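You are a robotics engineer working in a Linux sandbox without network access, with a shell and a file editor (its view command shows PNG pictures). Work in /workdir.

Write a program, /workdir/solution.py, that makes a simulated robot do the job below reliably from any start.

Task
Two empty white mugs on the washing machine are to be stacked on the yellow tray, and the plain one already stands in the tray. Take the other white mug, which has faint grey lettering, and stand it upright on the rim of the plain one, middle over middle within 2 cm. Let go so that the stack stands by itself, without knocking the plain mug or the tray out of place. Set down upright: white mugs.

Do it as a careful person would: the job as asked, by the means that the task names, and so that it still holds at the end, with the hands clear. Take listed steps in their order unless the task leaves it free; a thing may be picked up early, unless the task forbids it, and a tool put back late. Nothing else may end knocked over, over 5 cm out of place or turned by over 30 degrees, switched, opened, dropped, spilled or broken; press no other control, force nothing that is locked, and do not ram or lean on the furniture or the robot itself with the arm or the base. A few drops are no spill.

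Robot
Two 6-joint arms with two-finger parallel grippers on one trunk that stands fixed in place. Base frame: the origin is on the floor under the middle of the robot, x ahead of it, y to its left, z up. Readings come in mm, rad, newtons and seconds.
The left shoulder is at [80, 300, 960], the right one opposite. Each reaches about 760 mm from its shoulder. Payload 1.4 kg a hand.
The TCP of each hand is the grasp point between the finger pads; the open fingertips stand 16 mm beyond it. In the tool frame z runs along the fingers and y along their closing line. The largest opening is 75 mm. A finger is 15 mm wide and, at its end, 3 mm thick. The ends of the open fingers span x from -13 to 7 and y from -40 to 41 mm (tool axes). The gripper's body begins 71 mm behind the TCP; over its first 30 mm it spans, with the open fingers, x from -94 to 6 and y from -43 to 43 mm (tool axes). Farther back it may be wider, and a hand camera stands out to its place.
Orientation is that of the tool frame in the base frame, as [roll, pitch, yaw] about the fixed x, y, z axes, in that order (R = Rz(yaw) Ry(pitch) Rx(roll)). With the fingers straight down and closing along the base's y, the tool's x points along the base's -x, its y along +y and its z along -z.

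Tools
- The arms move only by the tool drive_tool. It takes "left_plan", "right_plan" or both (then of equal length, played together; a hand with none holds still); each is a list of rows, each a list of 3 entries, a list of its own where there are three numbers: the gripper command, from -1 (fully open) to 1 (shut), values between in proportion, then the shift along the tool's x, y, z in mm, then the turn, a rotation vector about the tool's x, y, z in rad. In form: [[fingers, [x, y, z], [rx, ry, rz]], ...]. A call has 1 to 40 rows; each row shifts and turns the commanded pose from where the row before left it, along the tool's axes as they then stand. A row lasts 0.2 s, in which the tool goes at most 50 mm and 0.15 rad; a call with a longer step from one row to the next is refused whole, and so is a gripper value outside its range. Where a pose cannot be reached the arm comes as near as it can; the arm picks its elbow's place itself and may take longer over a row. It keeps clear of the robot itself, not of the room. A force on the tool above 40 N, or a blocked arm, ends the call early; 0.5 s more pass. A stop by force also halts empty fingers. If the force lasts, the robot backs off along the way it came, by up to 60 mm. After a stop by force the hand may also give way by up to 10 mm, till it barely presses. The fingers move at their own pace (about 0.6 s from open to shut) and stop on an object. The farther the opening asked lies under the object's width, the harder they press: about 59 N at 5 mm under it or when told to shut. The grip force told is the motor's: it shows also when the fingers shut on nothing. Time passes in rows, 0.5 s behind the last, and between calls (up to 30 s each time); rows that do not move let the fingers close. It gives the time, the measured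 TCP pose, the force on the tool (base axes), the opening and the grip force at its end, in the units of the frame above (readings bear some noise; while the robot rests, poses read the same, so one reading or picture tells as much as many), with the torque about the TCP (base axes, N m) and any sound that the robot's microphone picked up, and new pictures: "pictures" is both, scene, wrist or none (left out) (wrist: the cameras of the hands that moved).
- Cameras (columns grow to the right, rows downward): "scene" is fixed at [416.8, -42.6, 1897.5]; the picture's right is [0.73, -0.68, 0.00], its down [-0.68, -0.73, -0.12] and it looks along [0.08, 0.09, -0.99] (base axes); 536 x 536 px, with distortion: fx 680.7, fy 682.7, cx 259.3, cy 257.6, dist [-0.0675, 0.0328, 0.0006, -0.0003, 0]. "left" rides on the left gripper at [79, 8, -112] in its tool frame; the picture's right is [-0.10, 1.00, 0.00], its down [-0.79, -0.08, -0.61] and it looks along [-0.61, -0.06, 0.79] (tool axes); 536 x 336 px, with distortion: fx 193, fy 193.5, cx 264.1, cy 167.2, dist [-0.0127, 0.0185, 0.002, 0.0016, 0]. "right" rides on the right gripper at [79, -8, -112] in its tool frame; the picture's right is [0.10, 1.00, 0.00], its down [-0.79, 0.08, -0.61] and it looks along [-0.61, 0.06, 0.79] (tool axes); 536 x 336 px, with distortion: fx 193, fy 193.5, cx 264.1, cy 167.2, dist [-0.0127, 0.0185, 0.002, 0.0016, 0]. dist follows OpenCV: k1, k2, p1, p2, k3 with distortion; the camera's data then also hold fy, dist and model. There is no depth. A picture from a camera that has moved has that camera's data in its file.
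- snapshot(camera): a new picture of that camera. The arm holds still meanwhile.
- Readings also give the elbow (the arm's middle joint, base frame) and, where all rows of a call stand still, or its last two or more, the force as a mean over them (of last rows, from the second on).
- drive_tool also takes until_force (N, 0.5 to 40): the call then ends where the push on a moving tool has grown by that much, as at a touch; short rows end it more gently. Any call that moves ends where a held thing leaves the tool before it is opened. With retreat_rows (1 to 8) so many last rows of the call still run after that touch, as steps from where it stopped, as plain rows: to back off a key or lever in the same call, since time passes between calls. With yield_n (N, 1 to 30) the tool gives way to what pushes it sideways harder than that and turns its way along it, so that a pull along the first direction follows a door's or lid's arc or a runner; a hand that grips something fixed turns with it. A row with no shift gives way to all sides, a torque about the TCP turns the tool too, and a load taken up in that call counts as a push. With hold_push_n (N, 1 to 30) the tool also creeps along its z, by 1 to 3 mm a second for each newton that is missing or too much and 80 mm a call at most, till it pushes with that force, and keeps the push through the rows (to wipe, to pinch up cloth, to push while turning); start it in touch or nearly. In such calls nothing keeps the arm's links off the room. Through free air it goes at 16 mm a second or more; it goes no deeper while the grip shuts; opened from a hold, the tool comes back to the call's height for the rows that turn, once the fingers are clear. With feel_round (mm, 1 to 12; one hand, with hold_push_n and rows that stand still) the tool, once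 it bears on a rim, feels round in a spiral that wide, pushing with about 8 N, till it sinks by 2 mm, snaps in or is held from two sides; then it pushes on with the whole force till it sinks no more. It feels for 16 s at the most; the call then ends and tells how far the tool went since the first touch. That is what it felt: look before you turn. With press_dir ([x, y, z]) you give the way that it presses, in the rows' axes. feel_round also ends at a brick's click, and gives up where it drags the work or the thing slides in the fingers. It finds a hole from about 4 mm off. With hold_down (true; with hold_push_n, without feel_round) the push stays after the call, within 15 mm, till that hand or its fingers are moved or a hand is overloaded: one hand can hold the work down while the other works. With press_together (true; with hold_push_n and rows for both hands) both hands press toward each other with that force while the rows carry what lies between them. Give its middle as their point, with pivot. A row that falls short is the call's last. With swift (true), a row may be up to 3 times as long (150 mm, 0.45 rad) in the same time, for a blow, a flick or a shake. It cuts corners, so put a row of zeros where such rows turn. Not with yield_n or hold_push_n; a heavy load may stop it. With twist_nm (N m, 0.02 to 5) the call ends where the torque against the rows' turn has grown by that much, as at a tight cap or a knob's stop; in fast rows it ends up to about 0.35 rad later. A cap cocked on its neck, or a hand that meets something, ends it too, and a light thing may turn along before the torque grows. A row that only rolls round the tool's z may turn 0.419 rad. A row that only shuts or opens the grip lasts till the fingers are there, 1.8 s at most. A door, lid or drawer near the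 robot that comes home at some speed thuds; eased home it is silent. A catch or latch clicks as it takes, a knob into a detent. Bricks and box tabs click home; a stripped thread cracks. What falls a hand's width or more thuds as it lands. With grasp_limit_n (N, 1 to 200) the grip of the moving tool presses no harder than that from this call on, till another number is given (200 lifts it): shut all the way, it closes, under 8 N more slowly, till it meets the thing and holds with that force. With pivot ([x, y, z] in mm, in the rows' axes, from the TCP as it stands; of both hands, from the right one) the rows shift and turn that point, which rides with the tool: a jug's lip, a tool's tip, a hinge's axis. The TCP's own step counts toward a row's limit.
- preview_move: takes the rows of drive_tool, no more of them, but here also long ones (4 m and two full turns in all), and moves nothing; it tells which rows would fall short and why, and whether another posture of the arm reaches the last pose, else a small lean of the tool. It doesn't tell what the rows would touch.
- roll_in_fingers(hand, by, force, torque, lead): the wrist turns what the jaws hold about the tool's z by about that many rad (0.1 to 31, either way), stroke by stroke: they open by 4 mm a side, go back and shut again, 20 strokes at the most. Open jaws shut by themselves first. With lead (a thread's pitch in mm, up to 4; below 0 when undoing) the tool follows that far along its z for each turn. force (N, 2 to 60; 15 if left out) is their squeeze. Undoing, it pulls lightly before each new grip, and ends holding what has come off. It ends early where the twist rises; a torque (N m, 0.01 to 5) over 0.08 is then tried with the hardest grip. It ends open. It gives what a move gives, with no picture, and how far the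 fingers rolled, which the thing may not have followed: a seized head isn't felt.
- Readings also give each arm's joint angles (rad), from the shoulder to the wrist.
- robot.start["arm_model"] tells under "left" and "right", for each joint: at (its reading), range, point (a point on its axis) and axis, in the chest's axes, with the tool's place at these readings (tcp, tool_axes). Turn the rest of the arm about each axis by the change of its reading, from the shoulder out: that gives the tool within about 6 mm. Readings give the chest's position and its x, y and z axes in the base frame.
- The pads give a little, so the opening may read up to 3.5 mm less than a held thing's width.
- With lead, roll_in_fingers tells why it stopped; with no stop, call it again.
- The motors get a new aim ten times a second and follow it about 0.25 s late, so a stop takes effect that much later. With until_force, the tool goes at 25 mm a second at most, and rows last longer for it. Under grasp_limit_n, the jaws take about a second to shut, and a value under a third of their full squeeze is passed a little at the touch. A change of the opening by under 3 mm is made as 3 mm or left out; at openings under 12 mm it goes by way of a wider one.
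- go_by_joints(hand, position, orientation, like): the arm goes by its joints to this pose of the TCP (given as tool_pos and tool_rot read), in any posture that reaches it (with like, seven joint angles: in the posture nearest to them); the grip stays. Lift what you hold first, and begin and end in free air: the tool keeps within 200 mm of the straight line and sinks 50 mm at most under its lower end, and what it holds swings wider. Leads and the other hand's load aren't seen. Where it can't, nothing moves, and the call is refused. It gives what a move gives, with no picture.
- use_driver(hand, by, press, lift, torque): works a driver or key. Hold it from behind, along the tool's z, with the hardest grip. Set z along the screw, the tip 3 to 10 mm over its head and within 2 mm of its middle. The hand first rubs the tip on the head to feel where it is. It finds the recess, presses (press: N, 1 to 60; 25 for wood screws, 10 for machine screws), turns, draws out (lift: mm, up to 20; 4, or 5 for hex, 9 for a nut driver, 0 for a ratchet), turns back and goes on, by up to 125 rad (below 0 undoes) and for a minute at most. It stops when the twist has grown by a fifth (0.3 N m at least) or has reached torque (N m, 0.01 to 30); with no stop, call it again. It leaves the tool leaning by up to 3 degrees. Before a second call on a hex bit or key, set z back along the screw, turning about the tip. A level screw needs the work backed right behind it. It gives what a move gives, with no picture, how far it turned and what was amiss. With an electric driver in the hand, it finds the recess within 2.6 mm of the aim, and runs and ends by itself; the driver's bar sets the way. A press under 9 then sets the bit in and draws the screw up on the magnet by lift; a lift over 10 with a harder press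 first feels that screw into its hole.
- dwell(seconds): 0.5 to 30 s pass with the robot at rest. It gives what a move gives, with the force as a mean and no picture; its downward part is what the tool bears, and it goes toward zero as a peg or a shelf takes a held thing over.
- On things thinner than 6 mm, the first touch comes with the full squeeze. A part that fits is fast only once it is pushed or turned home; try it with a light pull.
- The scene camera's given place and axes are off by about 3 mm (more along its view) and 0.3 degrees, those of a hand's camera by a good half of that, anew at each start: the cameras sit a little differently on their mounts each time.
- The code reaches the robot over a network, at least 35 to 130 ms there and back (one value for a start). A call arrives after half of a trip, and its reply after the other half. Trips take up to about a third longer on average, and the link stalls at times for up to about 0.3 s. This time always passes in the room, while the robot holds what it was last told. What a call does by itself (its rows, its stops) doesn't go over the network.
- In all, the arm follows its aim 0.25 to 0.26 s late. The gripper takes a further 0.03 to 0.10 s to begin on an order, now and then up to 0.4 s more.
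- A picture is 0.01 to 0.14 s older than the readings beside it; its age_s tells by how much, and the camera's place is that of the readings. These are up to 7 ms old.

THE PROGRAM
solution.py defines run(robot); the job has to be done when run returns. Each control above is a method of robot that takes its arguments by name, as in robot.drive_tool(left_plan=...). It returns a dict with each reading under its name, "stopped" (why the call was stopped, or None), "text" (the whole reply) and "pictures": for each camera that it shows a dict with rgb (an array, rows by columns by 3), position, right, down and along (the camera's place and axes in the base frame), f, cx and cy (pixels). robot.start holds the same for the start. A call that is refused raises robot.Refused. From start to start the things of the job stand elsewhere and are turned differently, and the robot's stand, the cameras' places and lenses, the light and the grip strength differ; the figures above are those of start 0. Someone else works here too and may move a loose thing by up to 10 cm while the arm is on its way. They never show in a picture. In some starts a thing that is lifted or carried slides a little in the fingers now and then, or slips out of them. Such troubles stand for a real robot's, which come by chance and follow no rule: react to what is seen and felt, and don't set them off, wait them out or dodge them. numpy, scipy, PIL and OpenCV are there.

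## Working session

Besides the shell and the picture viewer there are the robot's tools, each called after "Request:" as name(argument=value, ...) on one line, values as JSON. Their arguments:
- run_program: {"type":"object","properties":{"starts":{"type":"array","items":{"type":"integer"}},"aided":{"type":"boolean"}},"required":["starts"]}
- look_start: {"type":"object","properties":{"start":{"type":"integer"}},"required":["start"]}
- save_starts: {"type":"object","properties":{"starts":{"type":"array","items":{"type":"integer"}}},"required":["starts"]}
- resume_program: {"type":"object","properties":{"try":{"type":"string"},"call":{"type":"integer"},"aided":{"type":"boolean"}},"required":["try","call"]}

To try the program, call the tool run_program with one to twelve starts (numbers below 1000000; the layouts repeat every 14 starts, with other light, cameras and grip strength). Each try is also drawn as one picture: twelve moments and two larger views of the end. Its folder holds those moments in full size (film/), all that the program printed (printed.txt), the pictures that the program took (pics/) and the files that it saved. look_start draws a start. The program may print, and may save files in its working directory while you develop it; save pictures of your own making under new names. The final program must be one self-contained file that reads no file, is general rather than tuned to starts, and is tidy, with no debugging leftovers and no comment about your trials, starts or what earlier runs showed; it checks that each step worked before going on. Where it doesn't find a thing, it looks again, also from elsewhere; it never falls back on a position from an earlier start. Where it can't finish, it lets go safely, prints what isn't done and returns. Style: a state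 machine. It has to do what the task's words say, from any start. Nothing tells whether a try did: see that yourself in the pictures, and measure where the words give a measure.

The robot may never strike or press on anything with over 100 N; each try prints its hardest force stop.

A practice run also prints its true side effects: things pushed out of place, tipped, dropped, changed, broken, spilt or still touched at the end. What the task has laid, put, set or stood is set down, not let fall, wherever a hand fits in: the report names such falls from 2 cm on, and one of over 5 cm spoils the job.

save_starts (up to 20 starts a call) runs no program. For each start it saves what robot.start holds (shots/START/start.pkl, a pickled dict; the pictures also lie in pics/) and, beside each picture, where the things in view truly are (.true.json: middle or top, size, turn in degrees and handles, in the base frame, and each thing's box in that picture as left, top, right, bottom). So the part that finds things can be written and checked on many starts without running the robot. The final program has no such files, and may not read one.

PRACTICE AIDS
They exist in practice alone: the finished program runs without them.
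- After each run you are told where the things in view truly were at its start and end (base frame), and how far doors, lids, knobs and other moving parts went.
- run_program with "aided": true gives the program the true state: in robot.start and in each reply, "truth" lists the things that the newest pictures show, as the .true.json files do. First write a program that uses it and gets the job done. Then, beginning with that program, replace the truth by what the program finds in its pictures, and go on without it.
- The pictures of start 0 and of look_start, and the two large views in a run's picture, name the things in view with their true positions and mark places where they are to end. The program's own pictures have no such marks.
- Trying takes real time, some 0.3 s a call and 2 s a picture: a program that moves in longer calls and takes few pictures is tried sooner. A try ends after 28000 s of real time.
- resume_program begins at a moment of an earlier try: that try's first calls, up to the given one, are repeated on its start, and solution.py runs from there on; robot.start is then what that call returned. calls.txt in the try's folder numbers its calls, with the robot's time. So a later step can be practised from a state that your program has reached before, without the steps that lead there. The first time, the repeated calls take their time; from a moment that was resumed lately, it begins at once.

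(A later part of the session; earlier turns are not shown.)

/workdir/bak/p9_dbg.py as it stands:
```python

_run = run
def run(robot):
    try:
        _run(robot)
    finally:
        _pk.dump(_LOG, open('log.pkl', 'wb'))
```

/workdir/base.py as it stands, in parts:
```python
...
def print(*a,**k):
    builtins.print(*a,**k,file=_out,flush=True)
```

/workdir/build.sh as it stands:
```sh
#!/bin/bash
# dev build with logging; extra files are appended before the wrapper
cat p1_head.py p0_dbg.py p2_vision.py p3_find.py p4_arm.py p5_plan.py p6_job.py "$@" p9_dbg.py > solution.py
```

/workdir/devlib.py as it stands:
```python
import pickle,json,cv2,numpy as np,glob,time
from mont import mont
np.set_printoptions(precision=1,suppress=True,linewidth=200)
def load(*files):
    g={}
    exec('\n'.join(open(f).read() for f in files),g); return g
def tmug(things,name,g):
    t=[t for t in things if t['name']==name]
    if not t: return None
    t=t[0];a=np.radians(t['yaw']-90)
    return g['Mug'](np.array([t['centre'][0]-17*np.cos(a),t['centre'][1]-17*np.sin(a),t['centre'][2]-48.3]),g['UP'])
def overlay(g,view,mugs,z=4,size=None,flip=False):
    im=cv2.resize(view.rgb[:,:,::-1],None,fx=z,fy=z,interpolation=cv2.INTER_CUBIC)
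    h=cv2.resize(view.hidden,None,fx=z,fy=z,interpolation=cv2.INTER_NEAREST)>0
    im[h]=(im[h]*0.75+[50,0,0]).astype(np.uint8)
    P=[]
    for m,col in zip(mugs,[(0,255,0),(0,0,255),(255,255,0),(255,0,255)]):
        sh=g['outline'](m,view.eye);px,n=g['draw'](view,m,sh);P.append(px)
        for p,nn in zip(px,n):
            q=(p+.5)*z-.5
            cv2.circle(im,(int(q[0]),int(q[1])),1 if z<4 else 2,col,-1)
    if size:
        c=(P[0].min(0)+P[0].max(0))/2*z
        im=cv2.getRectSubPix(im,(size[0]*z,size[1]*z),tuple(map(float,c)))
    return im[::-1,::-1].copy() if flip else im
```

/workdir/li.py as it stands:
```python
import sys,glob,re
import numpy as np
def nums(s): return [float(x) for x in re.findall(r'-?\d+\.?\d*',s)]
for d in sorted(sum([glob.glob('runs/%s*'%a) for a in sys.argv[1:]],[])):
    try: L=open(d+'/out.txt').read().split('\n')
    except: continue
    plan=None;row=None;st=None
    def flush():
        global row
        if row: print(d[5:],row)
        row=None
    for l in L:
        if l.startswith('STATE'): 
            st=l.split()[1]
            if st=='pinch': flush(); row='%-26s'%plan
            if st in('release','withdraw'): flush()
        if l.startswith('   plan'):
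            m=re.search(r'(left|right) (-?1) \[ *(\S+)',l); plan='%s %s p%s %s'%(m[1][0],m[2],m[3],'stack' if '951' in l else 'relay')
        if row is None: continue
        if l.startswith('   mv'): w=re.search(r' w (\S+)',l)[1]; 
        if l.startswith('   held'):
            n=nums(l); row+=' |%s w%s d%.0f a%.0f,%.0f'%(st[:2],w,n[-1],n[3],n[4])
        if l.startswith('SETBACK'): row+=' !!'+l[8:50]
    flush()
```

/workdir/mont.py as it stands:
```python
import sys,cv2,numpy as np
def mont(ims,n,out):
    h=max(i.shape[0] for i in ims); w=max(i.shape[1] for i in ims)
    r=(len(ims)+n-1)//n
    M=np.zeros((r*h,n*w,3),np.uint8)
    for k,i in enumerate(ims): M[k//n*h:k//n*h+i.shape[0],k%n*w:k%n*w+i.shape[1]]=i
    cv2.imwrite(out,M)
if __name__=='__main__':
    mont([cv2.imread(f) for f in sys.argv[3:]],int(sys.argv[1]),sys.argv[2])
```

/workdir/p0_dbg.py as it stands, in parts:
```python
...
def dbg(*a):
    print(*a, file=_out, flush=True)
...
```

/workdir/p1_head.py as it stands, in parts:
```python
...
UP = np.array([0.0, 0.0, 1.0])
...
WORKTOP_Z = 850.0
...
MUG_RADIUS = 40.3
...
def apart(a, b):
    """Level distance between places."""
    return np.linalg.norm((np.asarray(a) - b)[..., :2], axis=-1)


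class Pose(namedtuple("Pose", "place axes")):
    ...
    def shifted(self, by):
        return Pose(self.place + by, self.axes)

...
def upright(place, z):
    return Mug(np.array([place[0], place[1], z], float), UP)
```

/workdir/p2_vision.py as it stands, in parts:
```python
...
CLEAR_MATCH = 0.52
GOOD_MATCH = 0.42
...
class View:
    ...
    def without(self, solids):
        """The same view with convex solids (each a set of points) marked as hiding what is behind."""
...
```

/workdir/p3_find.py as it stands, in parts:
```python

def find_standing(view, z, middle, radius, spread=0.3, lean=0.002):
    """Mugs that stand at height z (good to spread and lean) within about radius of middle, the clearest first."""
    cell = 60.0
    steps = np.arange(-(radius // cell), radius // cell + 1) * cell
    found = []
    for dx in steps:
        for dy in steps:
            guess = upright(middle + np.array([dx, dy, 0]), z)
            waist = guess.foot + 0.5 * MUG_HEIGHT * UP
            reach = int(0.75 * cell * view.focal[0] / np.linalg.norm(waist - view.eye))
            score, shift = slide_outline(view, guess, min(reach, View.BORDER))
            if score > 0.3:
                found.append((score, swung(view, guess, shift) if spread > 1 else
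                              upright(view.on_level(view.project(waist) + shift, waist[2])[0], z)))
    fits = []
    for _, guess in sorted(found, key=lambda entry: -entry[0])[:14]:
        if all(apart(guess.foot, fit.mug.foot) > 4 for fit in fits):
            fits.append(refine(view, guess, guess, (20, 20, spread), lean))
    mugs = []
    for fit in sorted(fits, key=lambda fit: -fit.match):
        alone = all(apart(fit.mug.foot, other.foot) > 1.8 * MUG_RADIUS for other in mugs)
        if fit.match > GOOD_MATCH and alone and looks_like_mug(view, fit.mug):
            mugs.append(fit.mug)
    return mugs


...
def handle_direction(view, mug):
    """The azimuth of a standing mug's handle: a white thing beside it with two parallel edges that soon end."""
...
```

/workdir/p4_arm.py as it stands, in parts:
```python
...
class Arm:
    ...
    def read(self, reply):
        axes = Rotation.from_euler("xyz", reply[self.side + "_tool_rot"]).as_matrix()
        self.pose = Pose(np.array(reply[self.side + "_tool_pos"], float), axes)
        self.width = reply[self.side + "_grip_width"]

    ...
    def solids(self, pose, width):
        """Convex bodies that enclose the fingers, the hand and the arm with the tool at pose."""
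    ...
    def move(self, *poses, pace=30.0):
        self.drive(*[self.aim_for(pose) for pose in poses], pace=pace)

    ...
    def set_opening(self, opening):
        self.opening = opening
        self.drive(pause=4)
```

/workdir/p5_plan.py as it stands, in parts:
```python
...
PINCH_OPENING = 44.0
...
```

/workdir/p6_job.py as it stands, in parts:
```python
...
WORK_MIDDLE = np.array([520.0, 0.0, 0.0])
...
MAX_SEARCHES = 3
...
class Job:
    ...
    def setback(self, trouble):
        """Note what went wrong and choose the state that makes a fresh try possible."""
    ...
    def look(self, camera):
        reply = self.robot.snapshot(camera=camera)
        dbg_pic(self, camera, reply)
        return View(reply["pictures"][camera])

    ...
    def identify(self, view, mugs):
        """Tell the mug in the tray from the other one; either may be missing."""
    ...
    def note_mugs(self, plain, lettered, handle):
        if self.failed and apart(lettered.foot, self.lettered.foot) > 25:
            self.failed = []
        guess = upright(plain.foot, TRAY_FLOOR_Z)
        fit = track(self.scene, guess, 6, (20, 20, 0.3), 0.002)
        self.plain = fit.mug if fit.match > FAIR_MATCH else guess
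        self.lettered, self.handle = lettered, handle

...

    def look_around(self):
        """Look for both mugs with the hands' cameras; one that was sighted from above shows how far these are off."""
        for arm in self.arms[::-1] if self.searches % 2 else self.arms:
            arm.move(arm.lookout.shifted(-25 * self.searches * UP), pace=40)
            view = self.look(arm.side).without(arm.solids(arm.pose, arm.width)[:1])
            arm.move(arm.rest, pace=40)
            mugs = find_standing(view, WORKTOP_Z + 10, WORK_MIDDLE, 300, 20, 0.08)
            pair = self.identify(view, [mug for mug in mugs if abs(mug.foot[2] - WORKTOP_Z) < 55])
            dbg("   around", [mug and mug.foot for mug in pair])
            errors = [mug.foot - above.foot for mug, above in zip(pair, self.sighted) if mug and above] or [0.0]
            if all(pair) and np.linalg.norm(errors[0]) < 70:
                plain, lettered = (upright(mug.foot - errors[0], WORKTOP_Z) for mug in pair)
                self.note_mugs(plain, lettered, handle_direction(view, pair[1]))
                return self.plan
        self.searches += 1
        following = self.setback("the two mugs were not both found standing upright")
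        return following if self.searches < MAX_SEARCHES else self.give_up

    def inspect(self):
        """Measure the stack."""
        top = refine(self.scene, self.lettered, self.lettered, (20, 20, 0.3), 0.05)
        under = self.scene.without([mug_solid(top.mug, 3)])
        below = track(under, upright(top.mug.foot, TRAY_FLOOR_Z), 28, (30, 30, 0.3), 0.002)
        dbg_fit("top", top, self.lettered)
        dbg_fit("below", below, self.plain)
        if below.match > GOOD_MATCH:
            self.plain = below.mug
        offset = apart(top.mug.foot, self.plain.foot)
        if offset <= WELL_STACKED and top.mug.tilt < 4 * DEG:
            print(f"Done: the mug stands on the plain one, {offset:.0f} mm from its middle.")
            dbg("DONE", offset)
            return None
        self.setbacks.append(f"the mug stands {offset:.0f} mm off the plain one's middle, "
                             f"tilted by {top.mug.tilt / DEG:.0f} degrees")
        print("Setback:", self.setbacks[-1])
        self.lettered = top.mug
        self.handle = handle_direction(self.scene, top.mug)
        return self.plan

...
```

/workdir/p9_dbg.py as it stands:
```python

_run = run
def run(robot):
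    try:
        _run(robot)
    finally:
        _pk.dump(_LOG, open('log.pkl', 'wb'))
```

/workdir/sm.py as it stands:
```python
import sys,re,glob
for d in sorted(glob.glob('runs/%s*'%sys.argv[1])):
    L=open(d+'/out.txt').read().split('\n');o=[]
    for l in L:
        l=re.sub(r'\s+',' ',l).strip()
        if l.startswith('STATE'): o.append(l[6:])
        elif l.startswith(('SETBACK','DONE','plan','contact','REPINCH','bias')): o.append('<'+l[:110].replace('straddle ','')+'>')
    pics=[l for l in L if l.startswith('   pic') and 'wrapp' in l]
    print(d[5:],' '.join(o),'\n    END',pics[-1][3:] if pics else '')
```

```bash
cd /workdir && grep -h -E "around|PLAN" runs/022*/out.txt | cut -c1-150; python3 sm.py 022 | cut -c1-1500; for s in 8 15; do echo == $s; grep -E -B9 -A1 "SETBACK the arm halted" runs/022_start$s/out.txt | cut -c1-175; done
```

```text
STATE look_around
   around [array([496.9,  76.7, 856.3]), array([ 442.1, -220.1,  842.2])]
   PLAN with [0. 0. 0.] [-21.7  11.4  -0. ] 69.0
   PLAN with [ 0. -0. -0.] [-49.7 124.   -0. ] -11.99999999999998
STATE look_around
   around [array([492.6, 118.9, 851.2]), array([ 361.9, -143. ,  851.2])]
   PLAN with [0. 0. 0.] [-11.9  10.2  -0. ] -5.999999999999997
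STATE look_around
   around [None, None]
   around [None, array([ 523.1, -134.3,  847.8])]
   PLAN with [-0.  0.  0.] [0. 0. 0.] 0.0
   PLAN with [0. 0. 0.] [-95.7 -16.2  -0. ] -3.000000000000031
   PLAN with [0. 0. 0.] [-77.8  12.7  -0. ] 11.999999999999998
   PLAN with [ 0. -0.  0.] [-73.2  27.1   0. ] 14.999999999999998
022_start15 clear_view survey look_around plan <plan handle 69 [503.7 82.7 951. ] left -1 [ 36. -56.4 -60.8]> approach straddle <bias [-25.3 12.5 -8.2] [-1.9 -1.5]> pinch lift carry <SETBACK the arm halted (stopped in row 9 (left hand): the held thing left the tool; the commanded pose is now > withdraw survey plan <plan handle -12 [503.8 82.7 951. ] left 1 [ 50. -43.6 -21.4]> approach straddle <bias [ 1.8 -0.3 -1.5] [-1.2 -1.8]> pinch lift carry align lower <contact gap -1.6> release withdraw survey inspect <DONE 2.0591300535216552> 
    END pic 23 scene  wrapp [502 81 951] yaw 17 tilt 0 plain [500 80 854] yaw 0 tilt 0
022_start4 clear_view survey look_around plan <plan handle -6 [500.3 133.2 951. ] left 1 [ 56. -39.7 4.1]> approach straddle <bias [-10.6 8.9 0.5] [ 1.8 -1.1]> pinch lift carry align lower <contact gap -1.5> release withdraw survey inspect <DONE 0.20274206467087502> 
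    END pic 15 scene  wrapp [500 130 951] yaw 49 tilt 0 plain [500 130 854] yaw 0 tilt 0
022_start8 clear_view survey look_around <SETBACK the two mugs were not both found standing upright> clear_view survey plan <plan handle 0 [551.1 83.6 951. ] left 1 [ 39. -29.1 -29.5]> approach <SETBACK the hand's camera did not find the mug where it had been seen> withdraw survey plan <plan handle -3 [551.1 83.6 951. ] left 1 [ 39. -36.3 -29.5]> approach straddle <bias [ 12.8 30.6 -37.3] [-4.1 9.2]> pinch lift carry <SETBACK the arm halted (stopped in row 5 (left hand): the held thing left the tool; the commanded pose is now > withdraw survey plan <plan handle 12 [551.1 83.6 951. ] left 1 [ 39. -23. -29.5]> approach straddle <bias [ 11.3 31.7 -34.5] [-3.2 7.9]> pinch lift carry <SETBACK the arm halted (stopped in row 3 (left hand): the held thing left the tool; the commanded pose is now > withdraw survey plan <plan handle 15 [551.1 83.6 951. ] left 1 [ 39. -21.6 -29.5]> approach straddle <bias [ 11.7 28.4 -34.5] [-2.8 7.7]> pinch <REPINCH 7.9 35.75> straddle <bias [ 11.5 29.8 -34.6] [-3. 7.8]> pinch lift carry align lower <contact gap 1.0> align lower <contact gap -3.8> release withdraw survey inspect <DONE 2.2790148996459823> 
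    END pic 42 scene  wrapp [548 79 951] yaw 16 tilt 0 plain [550 80 854] yaw 0 tilt 0
== 8
   fit hand [ 419.7 -182.3  886.8] d [-4.  -2.7 -0.1] lean [-2.9  8.5] match 0.60 seen 0.85
   held [ -3.2 -36.4  10.4] [0.1 0.6] depth 10.1
STATE lift
   mv l 48.5 [ 437.4 -137.3  998.9] lag [ 8.9  0.3 41.2] [-0.5 -5.9  0.4] F [-3.2  1.  -6.6] w 6.9 slack 74  
   pic 11 left  wrapp [430 -151 877] yaw 0 tilt 1 plain [550 80 854] yaw 0 tilt 0
   fit hand [ 419.3 -178.6  916.9] d [ 3.7 -4.2  1.9] lean [-3.6  8.9] match 0.56 seen 0.92
   held [ -2.8 -36.2  11.6] [-3.   1.4] depth 10.9
STATE carry
   mv l 50.4 [ 442.3 -143.6 1107.6] lag [ 0.1  0.4 37.9] [0.1 0.2 0.5] F [1.7 0.8 0.4] w 0.0 slack 14 stopped in row 5 (left hand): the held thing left the tool; the commanded
SETBACK the arm halted (stopped in row 5 (left hand): the held thing left the tool; the commanded pose is now the measured one)
STATE withdraw
--
   fit hand [ 440.5 -159.7  886.1] d [-1.9 -6.8  1.4] lean [-1.1  8.7] match 0.52 seen 0.88
   held [  0.8 -37.    9. ] [2.4 1.3] depth 8.2
STATE lift
   mv l 73.0 [ 449.  -107.7  997.8] lag [ 9.8 -0.  38.8] [-0.6 -6.   0.2] F [ 1.4  1.4 -5. ] w 6.9 slack 77  
   pic 18 left  wrapp [448 -124 877] yaw 15 tilt 2 plain [550 80 854] yaw 0 tilt 0
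   fit hand [ 436.8 -154.2  913.9] d [ 3.  -2.3  0.3] lean [1.  6.7] match 0.53 seen 0.92
   held [  4.8 -37.3   8.9] [2.6 1.7] depth 8.0
STATE carry
   mv l 74.9 [ 454.  -114.8 1078.8] lag [-4.4 -2.1 63.1] [ 1.4 -2.6  0.2] F [-1.8  0.3 -1. ] w 0.0 slack 34 stopped in row 3 (left hand): the held thing left the tool; the com
SETBACK the arm halted (stopped in row 3 (left hand): the held thing left the tool; the commanded pose is now the measured one)
STATE withdraw
== 15
   pic 7 left  wrapp [455 -212 885] yaw -1 tilt 2 plain [500 80 854] yaw 0 tilt 0
   fit hand [ 464.2 -214.6  894.5] d [ 3.5 -3.5 -0.3] lean [-0.6 -1.3] match 0.51 seen 0.80
   held [ 0.5 34.5  7.7] [-0.4 -0.3] depth 7.6
STATE carry
   mv l 41.1 [ 424.4 -221.6 1087.7] lag [ 3.3 -1.2 43.7] [ 0.8 -7.   0.1] F [ 8.   0.4 -0.5] w 6.2 slack 18  
   pic 8 left  wrapp [451 -206 992] yaw -1 tilt 11 plain [500 80 854] yaw 0 tilt 0
   fit hand [ 464.5 -214.2 1000.4] d [-0.5  1.2 -0.7] lean [-7.5  8.3] match 0.63 seen 0.79
   held [-1.1 34.9  7.3] [-0.5 -0.1] depth 7.2
   mv l 44.2 [ 481.9  -33.4 1126. ] lag [-37.1  73.5  -0.8] [ 2.1  3.  -1.1] F [-7.  -0.8 -4.8] w 0.0 slack 56 stopped in row 9 (left hand): the held thing left the tool; the 
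SETBACK the arm halted (stopped in row 9 (left hand): the held thing left the tool; the commanded pose is now the measured one)
STATE withdraw
```

```bash
cd /workdir && python3 - <<'EOF'
import glob,re,os
n=0
for d in sorted(glob.glob('runs/0*')):
    b=int(d[5:8])
    if b<8 or not os.path.exists(d+'/out.txt') or b in(13,14,15,21): continue
    L=open(d+'/out.txt').read().split('\n');st='';lifts=sum(l=='STATE lift' for l in L);n+=1;ev=[]
    for i,l in enumerate(L):
        if l.startswith('STATE'): st=l[6:]
        if l.startswith('SETBACK') and ('left the tool' in l or 'slid' in l or 'lie well' in l):
            mv=[x for x in L[:i] if x.startswith('   mv')][-1];held=[x for x in L[:i] if x.startswith('   held')][-1]
            prev=[x for x in L[:i] if x.startswith('   pic') and 'wrapp' in x][-1];nxt=[x for x in L[i:] if x.startswith('   pic') and 'wrapp' in x]
            ev.append('   %s %s z=%s %s | %s -> %s'%(st,'OUT' if 'left the' in l else 'slid',mv.split(']')[0].split()[-1],held.split('depth')[1],prev.split('wrapp')[1].split('plain')[0],nxt[0].split('wrapp')[1].split('plain')[0] if nxt else ''))
    if ev: print(d[5:],'lifts',lifts);print('\n'.join(ev))
print(n,'tries')
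EOF
python3 li.py 2>&1 | tail -5
```

```text
009_start5 lifts 3
   lift slid z=969.2  -9.9 |  [540 -138 863] yaw 25 tilt 7  ->  [545 -147 875] yaw 24 tilt 4 
010_start8 lifts 2
   lift slid z=1027.5  14.6 |  [535 -142 912] yaw 4 tilt 15  ->  [535 -144 876] yaw 4 tilt 12 
   lift OUT z=1044.1  11.3 |  [512 -132 851] yaw 11 tilt 0  ->  [512 -121 850] yaw 29 tilt 0 
012_start17 lifts 2
   lift OUT z=1002.9  15.7 |  [480 -70 851] yaw 0 tilt 1  ->  [488 -51 850] yaw 0 tilt 0 
   carry OUT z=1124.6  13.1 |  [483 -49 886] yaw 3 tilt 3  ->  [609 -39 833] yaw 20 tilt 90 
012_start19 lifts 5
   lift slid z=970.4  -6.8 |  [404 -113 869] yaw 26 tilt 2  ->  [396 -116 889] yaw 26 tilt 1 
   carry slid z=1065.1  16.7 |  [392 -117 987] yaw 24 tilt 10  ->  [393 -110 910] yaw 25 tilt 5 
   lift slid z=971.3  16.9 |  [394 -124 860] yaw 28 tilt 9  ->  [398 -113 870] yaw 28 tilt 3 
022_start15 lifts 2
   carry OUT z=1126.  7.2 |  [451 -206 992] yaw -1 tilt 11  ->  [417 -101 850] yaw -12 tilt 0 
022_start8 lifts 3
   carry OUT z=1107.6  10.9 |  [430 -151 877] yaw 0 tilt 1  ->  [451 -125 850] yaw 9 tilt 0 
   carry OUT z=1078.8  8.0 |  [448 -124 877] yaw 15 tilt 2  ->  [456 -110 850] yaw 13 tilt 0 
33 tries
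```

View /workdir/runs/022_start15/film.png

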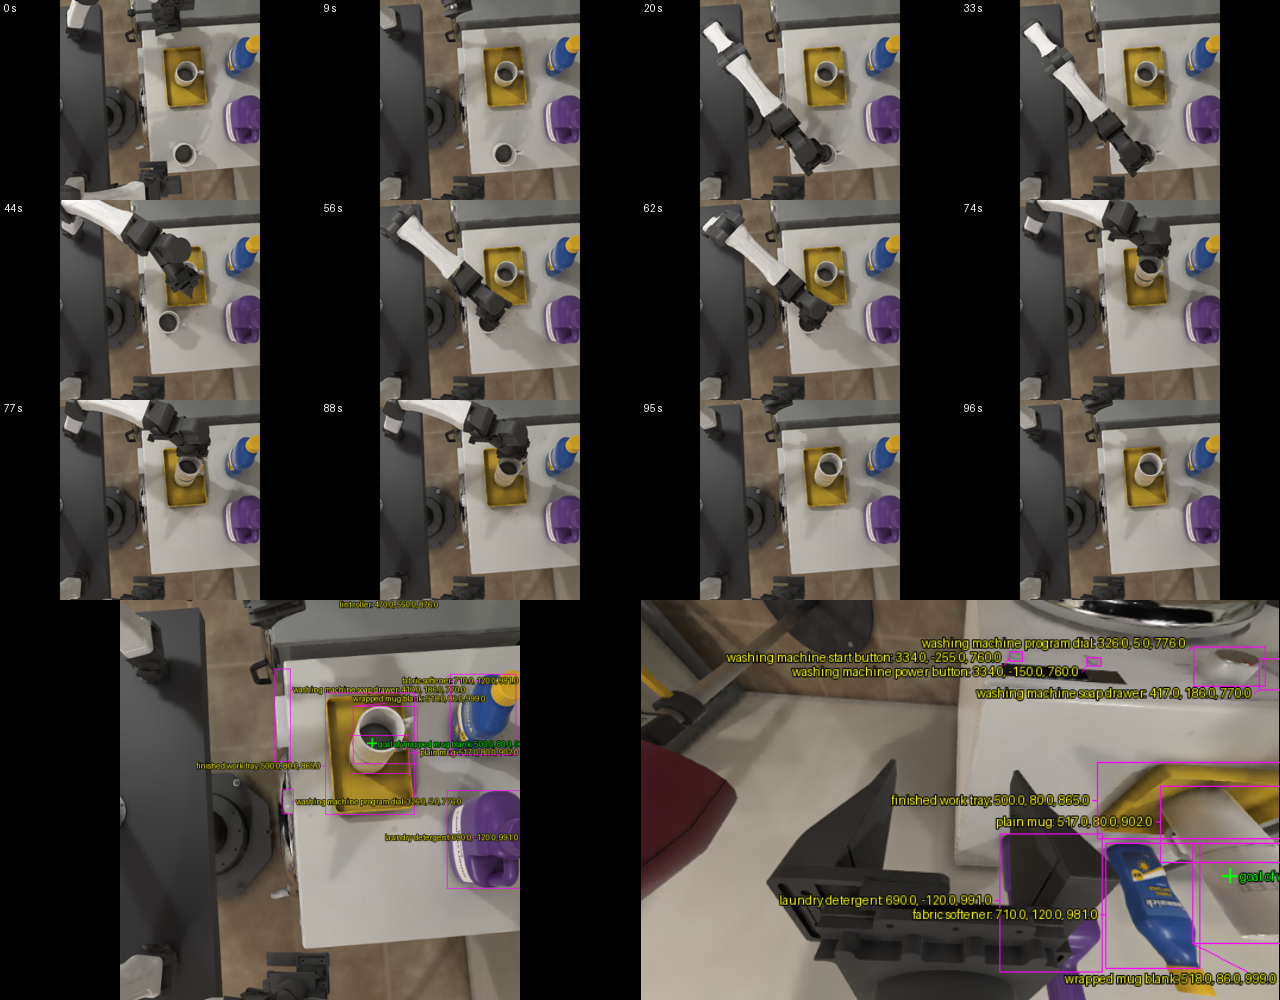

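```bash
cd /workdir && python3 - <<'EOF'
from devlib import *
ims=[]
for d in ('012_start17','016_start23'):
    L=pickle.load(open('runs/%s/log.pkl'%d,'rb'))
    lying=[i for i,e in enumerate(L) if any('wrapped' in t['name'] and t['tilt']>60 for t in e['truth'] or [])]
    for c in('scene','left','right'):
        h=[L[i] for i in lying if L[i]['cam']==c and L[i]['state'] in('survey','look_around')]
        if not h: ims.append(np.zeros((336,536,3),np.uint8));continue
        im=np.asarray(h[0]['pic']['rgb'])[:,:,::-1]
        ims.append(im[::-1,::-1].copy() if c!='scene' else im[60:396].copy())
    print([t for t in L[lying[0]]['truth'] if 'wrapped' in t['name']], lying[0])
mont(ims,3,'m1.png')
EOF
cat ex_head.py | head -40; tail -3 runs/016_start23/calls.txt; grep -n -m3 -E "SETBACK" runs/016_start23/out.txt runs/012_start17/out.txt
```

```text
[{'name': 'wrapped mug blank', 'centre': [625.0, -33.0, 881.0], 'size': [81.0, 115.0, 97.0], 'yaw': 110.0, 'tilt': 90, 'foot_top_z': [817.0, 946.0]}] 16
[{'name': 'wrapped mug blank', 'centre': [576.0, -92.0, 881.0], 'size': [81.0, 115.0, 97.0], 'yaw': 74.0, 'tilt': 90, 'foot_top_z': [817.0, 946.0]}] 8
import numpy as np
from scipy.spatial.transform import Rotation as Ro
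np.set_printoptions(precision=1,suppress=True)
class T:
    def __init__(s,robot): s.r=robot;s.last=robot.start;s.g=1.0
    def go(s,shift=(0,0,0),pitch=0,n=1,pause=1,pre=None,**k):
        R=Ro.from_euler('xyz',s.last['left_tool_rot']).as_matrix()
        o=np.array(s.last['left_tool_pos'])-[60,300,0];o[2]=0;o/=np.linalg.norm(o);side=np.cross(o,[0,0,1])
        rows=[]
        for sh,pi,m in (pre or [])+[(shift,pitch,n)]:
            for i in range(m):
                tw=R.T@side*np.radians(pi)/m
                rows.append([s.g,(R.T@(sh[0]*o+sh[1]*side+[0,0,sh[2]])/m).tolist(),tw.tolist()]);R=R@Ro.from_rotvec(tw).as_matrix()
        rows+=[[s.g,[0,0,0],[0,0,0]]]*pause
        s.last=r=s.r.drive_tool(left_plan=rows,**k);return r
    def show(s,tag):
        r=s.last;p=s.r.snapshot(camera='scene');m=[t for t in p['truth'] if t['name'].startswith('wrapped')]
        print(tag,r['t'],'z',r['left_tool_pos'][2],'w',r['left_grip_width'],'F',r['left_grip_force'],m and ('%.0f'%(m[0]['centre'][2]-898),m[0]['yaw'],m[0]['tilt']),(r['stopped'] or '')[:60])
97 173.9 s drive_tool
98 174.0 s snapshot
99 177.0 s drive_tool
runs/016_start23/out.txt:44:SETBACK forced drop
runs/016_start23/out.txt:60:SETBACK the two mugs were not both found standing
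runs/016_start23/out.txt:72:SETBACK no hand reaches both mugs
runs/012_start17/out.txt:19:SETBACK the mug was lost from its place as the fingers came down
runs/012_start17/out.txt:59:SETBACK the arm halted (stopped in row 8 (left hand): the held thing left the tool; the commanded pose is now the measured one)
runs/012_start17/out.txt:104:SETBACK the arm halted (stopped in row 6 (left hand): the held thing left the tool; the commanded pose is now the measured one)
```

View /workdir/m1.png

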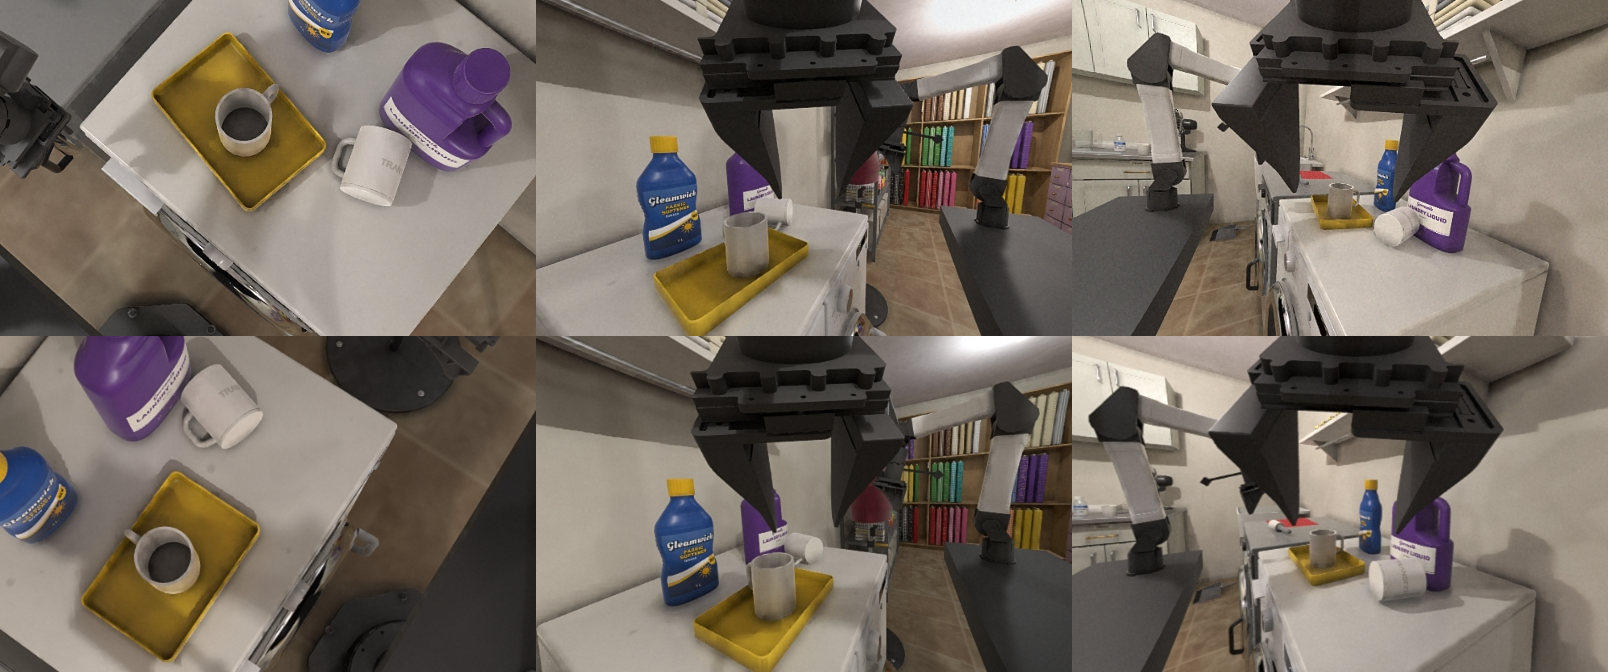

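```bash
cd /workdir && python3 - <<'EOF'
s=open('p6_job.py').read()
a=s.index('    def look_around(self):');b=s.index('    def inspect(self):')
new='''    def look_around(self):
        """Look with the hands' cameras for what the survey missed; what it did show tells how far they are off."""
        for arm in self.arms:
            arm.move(arm.lookout.shifted(-25 * self.searches * UP), pace=40)
            view = self.look(arm.side).without(arm.solids(arm.pose, arm.width)[:1])
            arm.move(arm.rest, pace=40)
            mugs = find_standing(view, WORKTOP_Z + 10, WORK_MIDDLE, 300, 20, 0.08, CLEAR_MATCH)
            nearby = self.identify(view, [mug for mug in mugs if abs(mug.foot[2] - WORKTOP_Z) < 55])
            dbg("   around", [mug and mug.foot for mug in nearby], [mug.foot for mug in mugs])
            pairs = list(zip(self.sighted, nearby))
            error = next((near.foot - above.foot for above, near in pairs
                          if above and near and apart(near.foot, above.foot) < 60), 0.0)
            plain, lettered = (above or (near and upright(near.foot - error, WORKTOP_Z)) for above, near in pairs)
            if plain and lettered and apart(plain.foot, lettered.foot) > 2 * MUG_RADIUS:
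                seen = (self.scene, lettered) if self.sighted[1] else (view, nearby[1])
                self.note_mugs(plain, lettered, handle_direction(*seen))
                return self.plan
        self.searches += 1
        following = self.setback("the two mugs were not both found standing upright")
        return following if self.searches < MAX_SEARCHES else self.give_up

'''
open('p6_job.py','w').write(s[:a]+new+s[b:])
s=open('p3_find.py').read()
s=s.replace("spread=0.3, lean=0.002):","spread=0.3, lean=0.002, least_match=GOOD_MATCH):").replace("if fit.match > GOOD_MATCH and alone","if fit.match > least_match and alone")
open('p3_find.py','w').write(s)
EOF
cat > x5.py <<'EOF'

_Job = Job
class Job(_Job):
    fired = 0
    def carry(self):
        if self.fired < 3:
            self.fired += 1
            self.arm.move(self.arm.pose.shifted(30 * UP))
            self.arm.set_opening(PINCH_OPENING)
            return self.setback('forced drop')
        return super().carry()
EOF
./build.sh x5.py
```

```text
(no output)
```

Request:
run_program(starts=[23,17,6], aided=true)

```text
start 23: the program ran to its end; ended at 116 s after 83 calls; force stops 0; side effects: mug blank tipped; mug blank was dropped, not set down; picture: runs/023_start23/film.png
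truly, at the start (base frame, mm): wrapped mug blank middle [542.0, -67.0, 898.0], turned 90.0 degrees; plain mug middle [517.0, 130.0, 902.0], turned 90.0 degrees; washing machine soap drawer middle [417.0, 236.0, 770.0], slid to 0.0 (shut 0.0, open 200.0); washing machine start button middle [334.0, -205.0, 760.0], slid to -0.0 (shut 0.0, open 2.0); tumble dryer start button middle [314.0, 435.0, 760.0], slid to -0.0 (shut 0.0, open 2.0); finished work tray middle [500.0, 130.0, 865.0], turned -180.0 degrees; washing machine power button middle [334.0, -100.0, 760.0], slid to -0.0 (shut 0.0, open 2.0); washing machine program dial middle [326.0, 55.0, 776.0], turned to -0.0 degrees (shut 0.0, open 315.0); lint roller middle [470.0, 600.0, 876.0], turned 100.0 degrees; fabric softener middle [710.0, 170.0, 981.0], turned -100.0 degrees; laundry detergent middle [690.0, -70.0, 991.0], turned -90.0 degrees; lid middle [710.0, 170.0, 1098.0], turned -100.0 degrees; lid middle [690.0, -70.0, 1116.0], turned -90.0 degrees
truly, at the end (base frame, mm): wrapped mug blank middle [592.0, -84.0, 881.0], turned 77.0 degrees; plain mug middle [517.0, 130.0, 902.0], turned 90.0 degrees; washing machine soap drawer middle [417.0, 236.0, 770.0], slid to 0.0 (shut 0.0, open 200.0); washing machine start button middle [334.0, -205.0, 760.0], slid to -0.0 (shut 0.0, open 2.0); finished work tray middle [500.0, 130.0, 865.0], turned -180.0 degrees; washing machine power button middle [334.0, -100.0, 760.0], slid to -0.0 (shut 0.0, open 2.0); washing machine program dial middle [326.0, 55.0, 776.0], turned to -0.0 degrees (shut 0.0, open 315.0); lint roller middle [470.0, 600.0, 876.0], turned 100.0 degrees; fabric softener middle [710.0, 170.0, 981.0], turned -100.0 degrees; lid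 middle [710.0, 170.0, 1098.0], turned -100.0 degrees
truly, parts that move: washing machine soap drawer slides from 0 (shut) to 200 (open) mm: 0 at the start, 0 to 0 on the way, 0 at the end; washing machine start button slides from 0 (shut) to 2 (open) mm: -0 at the start, -0 to -0 on the way, -0 at the end; tumble dryer start button slides from 0 (shut) to 2 (open) mm: -0 at the start, -0 to -0 on the way, -0 at the end; washing machine power button slides from 0 (shut) to 2 (open) mm: -0 at the start, -0 to -0 on the way, -0 at the end; washing machine program dial turns from 0 (shut) to 315 (open) degrees: -0 at the start, -0 to -0 on the way, -0 at the end; tumble dryer program dial turns from 0 (shut) to 315 (open) degrees: -0 at the start, -0 to -0 on the way, -0 at the end
Setback: forced drop
Setback: forced drop
Setback: forced drop
Setback: the two mugs were not both found standing upright
Setback: the two mugs were not both found standing upright
Setback: the two mugs were not both found standing upright
Not done: the lettered mug does not stand on the middle of the plain one. Last setback: the two mugs were not both found standing upright.

start 17: the program ran to its end; ended at 67 s after 45 calls; force stops 0; side effects: mug blank tipped; mug blank was dropped, not set down; picture: runs/023_start17/film.png
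truly, at the start (base frame, mm): wrapped mug blank middle [591.0, -67.0, 898.0], turned 90.0 degrees; plain mug middle [567.0, 130.0, 902.0], turned 90.0 degrees; washing machine soap drawer middle [467.0, 236.0, 770.0], slid to 0.0 (shut 0.0, open 200.0); washing machine start button middle [384.0, -205.0, 760.0], slid to -0.0 (shut 0.0, open 2.0); tumble dryer start button middle [364.0, 435.0, 760.0], slid to -0.0 (shut 0.0, open 2.0); finished work tray middle [550.0, 130.0, 865.0], turned -180.0 degrees; washing machine power button middle [384.0, -100.0, 760.0], slid to -0.0 (shut 0.0, open 2.0); washing machine program dial middle [376.0, 55.0, 776.0], turned to -0.0 degrees (shut 0.0, open 315.0); tumble dryer power button middle [364.0, 540.0, 760.0], slid to -0.0 (shut 0.0, open 2.0); lint roller middle [520.0, 600.0, 876.0], turned 100.0 degrees; fabric softener middle [760.0, 170.0, 981.0], turned -100.0 degrees; laundry detergent middle [740.0, -70.0, 991.0], turned -90.0 degrees; lid middle [760.0, 170.0, 1098.0], turned -100.0 degrees
truly, at the end (base frame, mm): wrapped mug blank middle [643.0, -113.0, 881.0], turned 53.0 degrees; plain mug middle [567.0, 130.0, 902.0], turned 90.0 degrees; washing machine start button middle [384.0, -205.0, 760.0], slid to -0.0 (shut 0.0, open 2.0); washing machine soap drawer middle [467.0, 236.0, 770.0], slid to 0.0 (shut 0.0, open 200.0); washing machine power button middle [384.0, -100.0, 760.0], slid to -0.0 (shut 0.0, open 2.0); finished work tray middle [550.0, 130.0, 865.0], turned -180.0 degrees; washing machine program dial middle [376.0, 55.0, 776.0], turned to -0.0 degrees (shut 0.0, open 315.0); lint roller middle [520.0, 600.0, 876.0], turned 100.0 degrees
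truly, parts that move: washing machine soap drawer slides from 0 (shut) to 200 (open) mm: 0 at the start, 0 to 0 on the way, 0 at the end; washing machine start button slides from 0 (shut) to 2 (open) mm: -0 at the start, -0 to -0 on the way, -0 at the end; tumble dryer start button slides from 0 (shut) to 2 (open) mm: -0 at the start, -0 to -0 on the way, -0 at the end; washing machine power button slides from 0 (shut) to 2 (open) mm: -0 at the start, -0 to -0 on the way, -0 at the end; washing machine program dial turns from 0 (shut) to 315 (open) degrees: -0 at the start, -0 to -0 on the way, -0 at the end; tumble dryer power button slides from 0 (shut) to 2 (open) mm: -0 at the start, -0 to -0 on the way, -0 at the end; tumble dryer program dial turns from 0 (shut) to 315 (open) degrees: -0 at the start, -0 to -0 on the way, -0 at the end
Setback: forced drop
Setback: the two mugs were not both found standing upright
Setback: the two mugs were not both found standing upright
Setback: the two mugs were not both found standing upright
Not done: the lettered mug does not stand on the middle of the plain one. Last setback: the two mugs were not both found standing upright.

start 6: the program ran to its end; ended at 114 s after 78 calls; force stops 0; side effects: mug blank tipped; mug blank was dropped, not set down; picture: runs/023_start6/film.png
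truly, at the start (base frame, mm): wrapped mug blank middle [535.0, -192.0, 898.0], turned 90.0 degrees; plain mug middle [517.0, 130.0, 902.0], turned 90.0 degrees; washing machine soap drawer middle [417.0, 236.0, 770.0], slid to 0.0 (shut 0.0, open 200.0); washing machine start button middle [334.0, -205.0, 760.0], slid to -0.0 (shut 0.0, open 2.0); finished work tray middle [500.0, 130.0, 865.0], turned -180.0 degrees; tumble dryer start button middle [314.0, 435.0, 760.0], slid to -0.0 (shut 0.0, open 2.0); washing machine power button middle [334.0, -100.0, 760.0], slid to -0.0 (shut 0.0, open 2.0); washing machine program dial middle [326.0, 55.0, 776.0], turned to -0.0 degrees (shut 0.0, open 315.0); lint roller middle [470.0, 600.0, 876.0], turned 100.0 degrees; fabric softener middle [710.0, 170.0, 981.0], turned -100.0 degrees; laundry detergent middle [690.0, -70.0, 991.0], turned -90.0 degrees; lid middle [710.0, 170.0, 1098.0], turned -100.0 degrees; lid middle [690.0, -70.0, 1116.0], turned -90.0 degrees
truly, at the end (base frame, mm): wrapped mug blank middle [534.0, -78.0, 881.0], turned 173.0 degrees; plain mug middle [517.0, 130.0, 902.0], turned 90.0 degrees; washing machine start button middle [334.0, -205.0, 760.0], slid to -0.0 (shut 0.0, open 2.0); washing machine soap drawer middle [417.0, 236.0, 770.0], slid to 0.0 (shut 0.0, open 200.0); finished work tray middle [500.0, 130.0, 865.0], turned -180.0 degrees; washing machine power button middle [334.0, -100.0, 760.0], slid to -0.0 (shut 0.0, open 2.0); washing machine program dial middle [326.0, 55.0, 776.0], turned to -0.0 degrees (shut 0.0, open 315.0); fabric softener middle [710.0, 170.0, 981.0], turned -100.0 degrees; lid middle [710.0, 170.0, 1098.0], turned -100.0 degrees
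truly, parts that move: washing machine soap drawer slides from 0 (shut) to 200 (open) mm: 0 at the start, 0 to 0 on the way, 0 at the end; washing machine start button slides from 0 (shut) to 2 (open) mm: -0 at the start, -0 to -0 on the way, -0 at the end; tumble dryer start button slides from 0 (shut) to 2 (open) mm: -0 at the start, -0 to -0 on the way, -0 at the end; washing machine power button slides from 0 (shut) to 2 (open) mm: -0 at the start, -0 to -0 on the way, -0 at the end; washing machine program dial turns from 0 (shut) to 315 (open) degrees: -0 at the start, -0 to -0 on the way, -0 at the end; tumble dryer program dial turns from 0 (shut) to 315 (open) degrees: -0 at the start, -0 to -0 on the way, -0 at the end
Setback: forced drop
Setback: forced drop
Setback: forced drop
Setback: the two mugs were not both found standing upright
Setback: the two mugs were not both found standing upright
Setback: the two mugs were not both found standing upright
Not done: the lettered mug does not stand on the middle of the plain one. Last setback: the two mugs were not both found standing upright.
```

```bash
cd /workdir && ./build.sh
```

```text
(no output)
```

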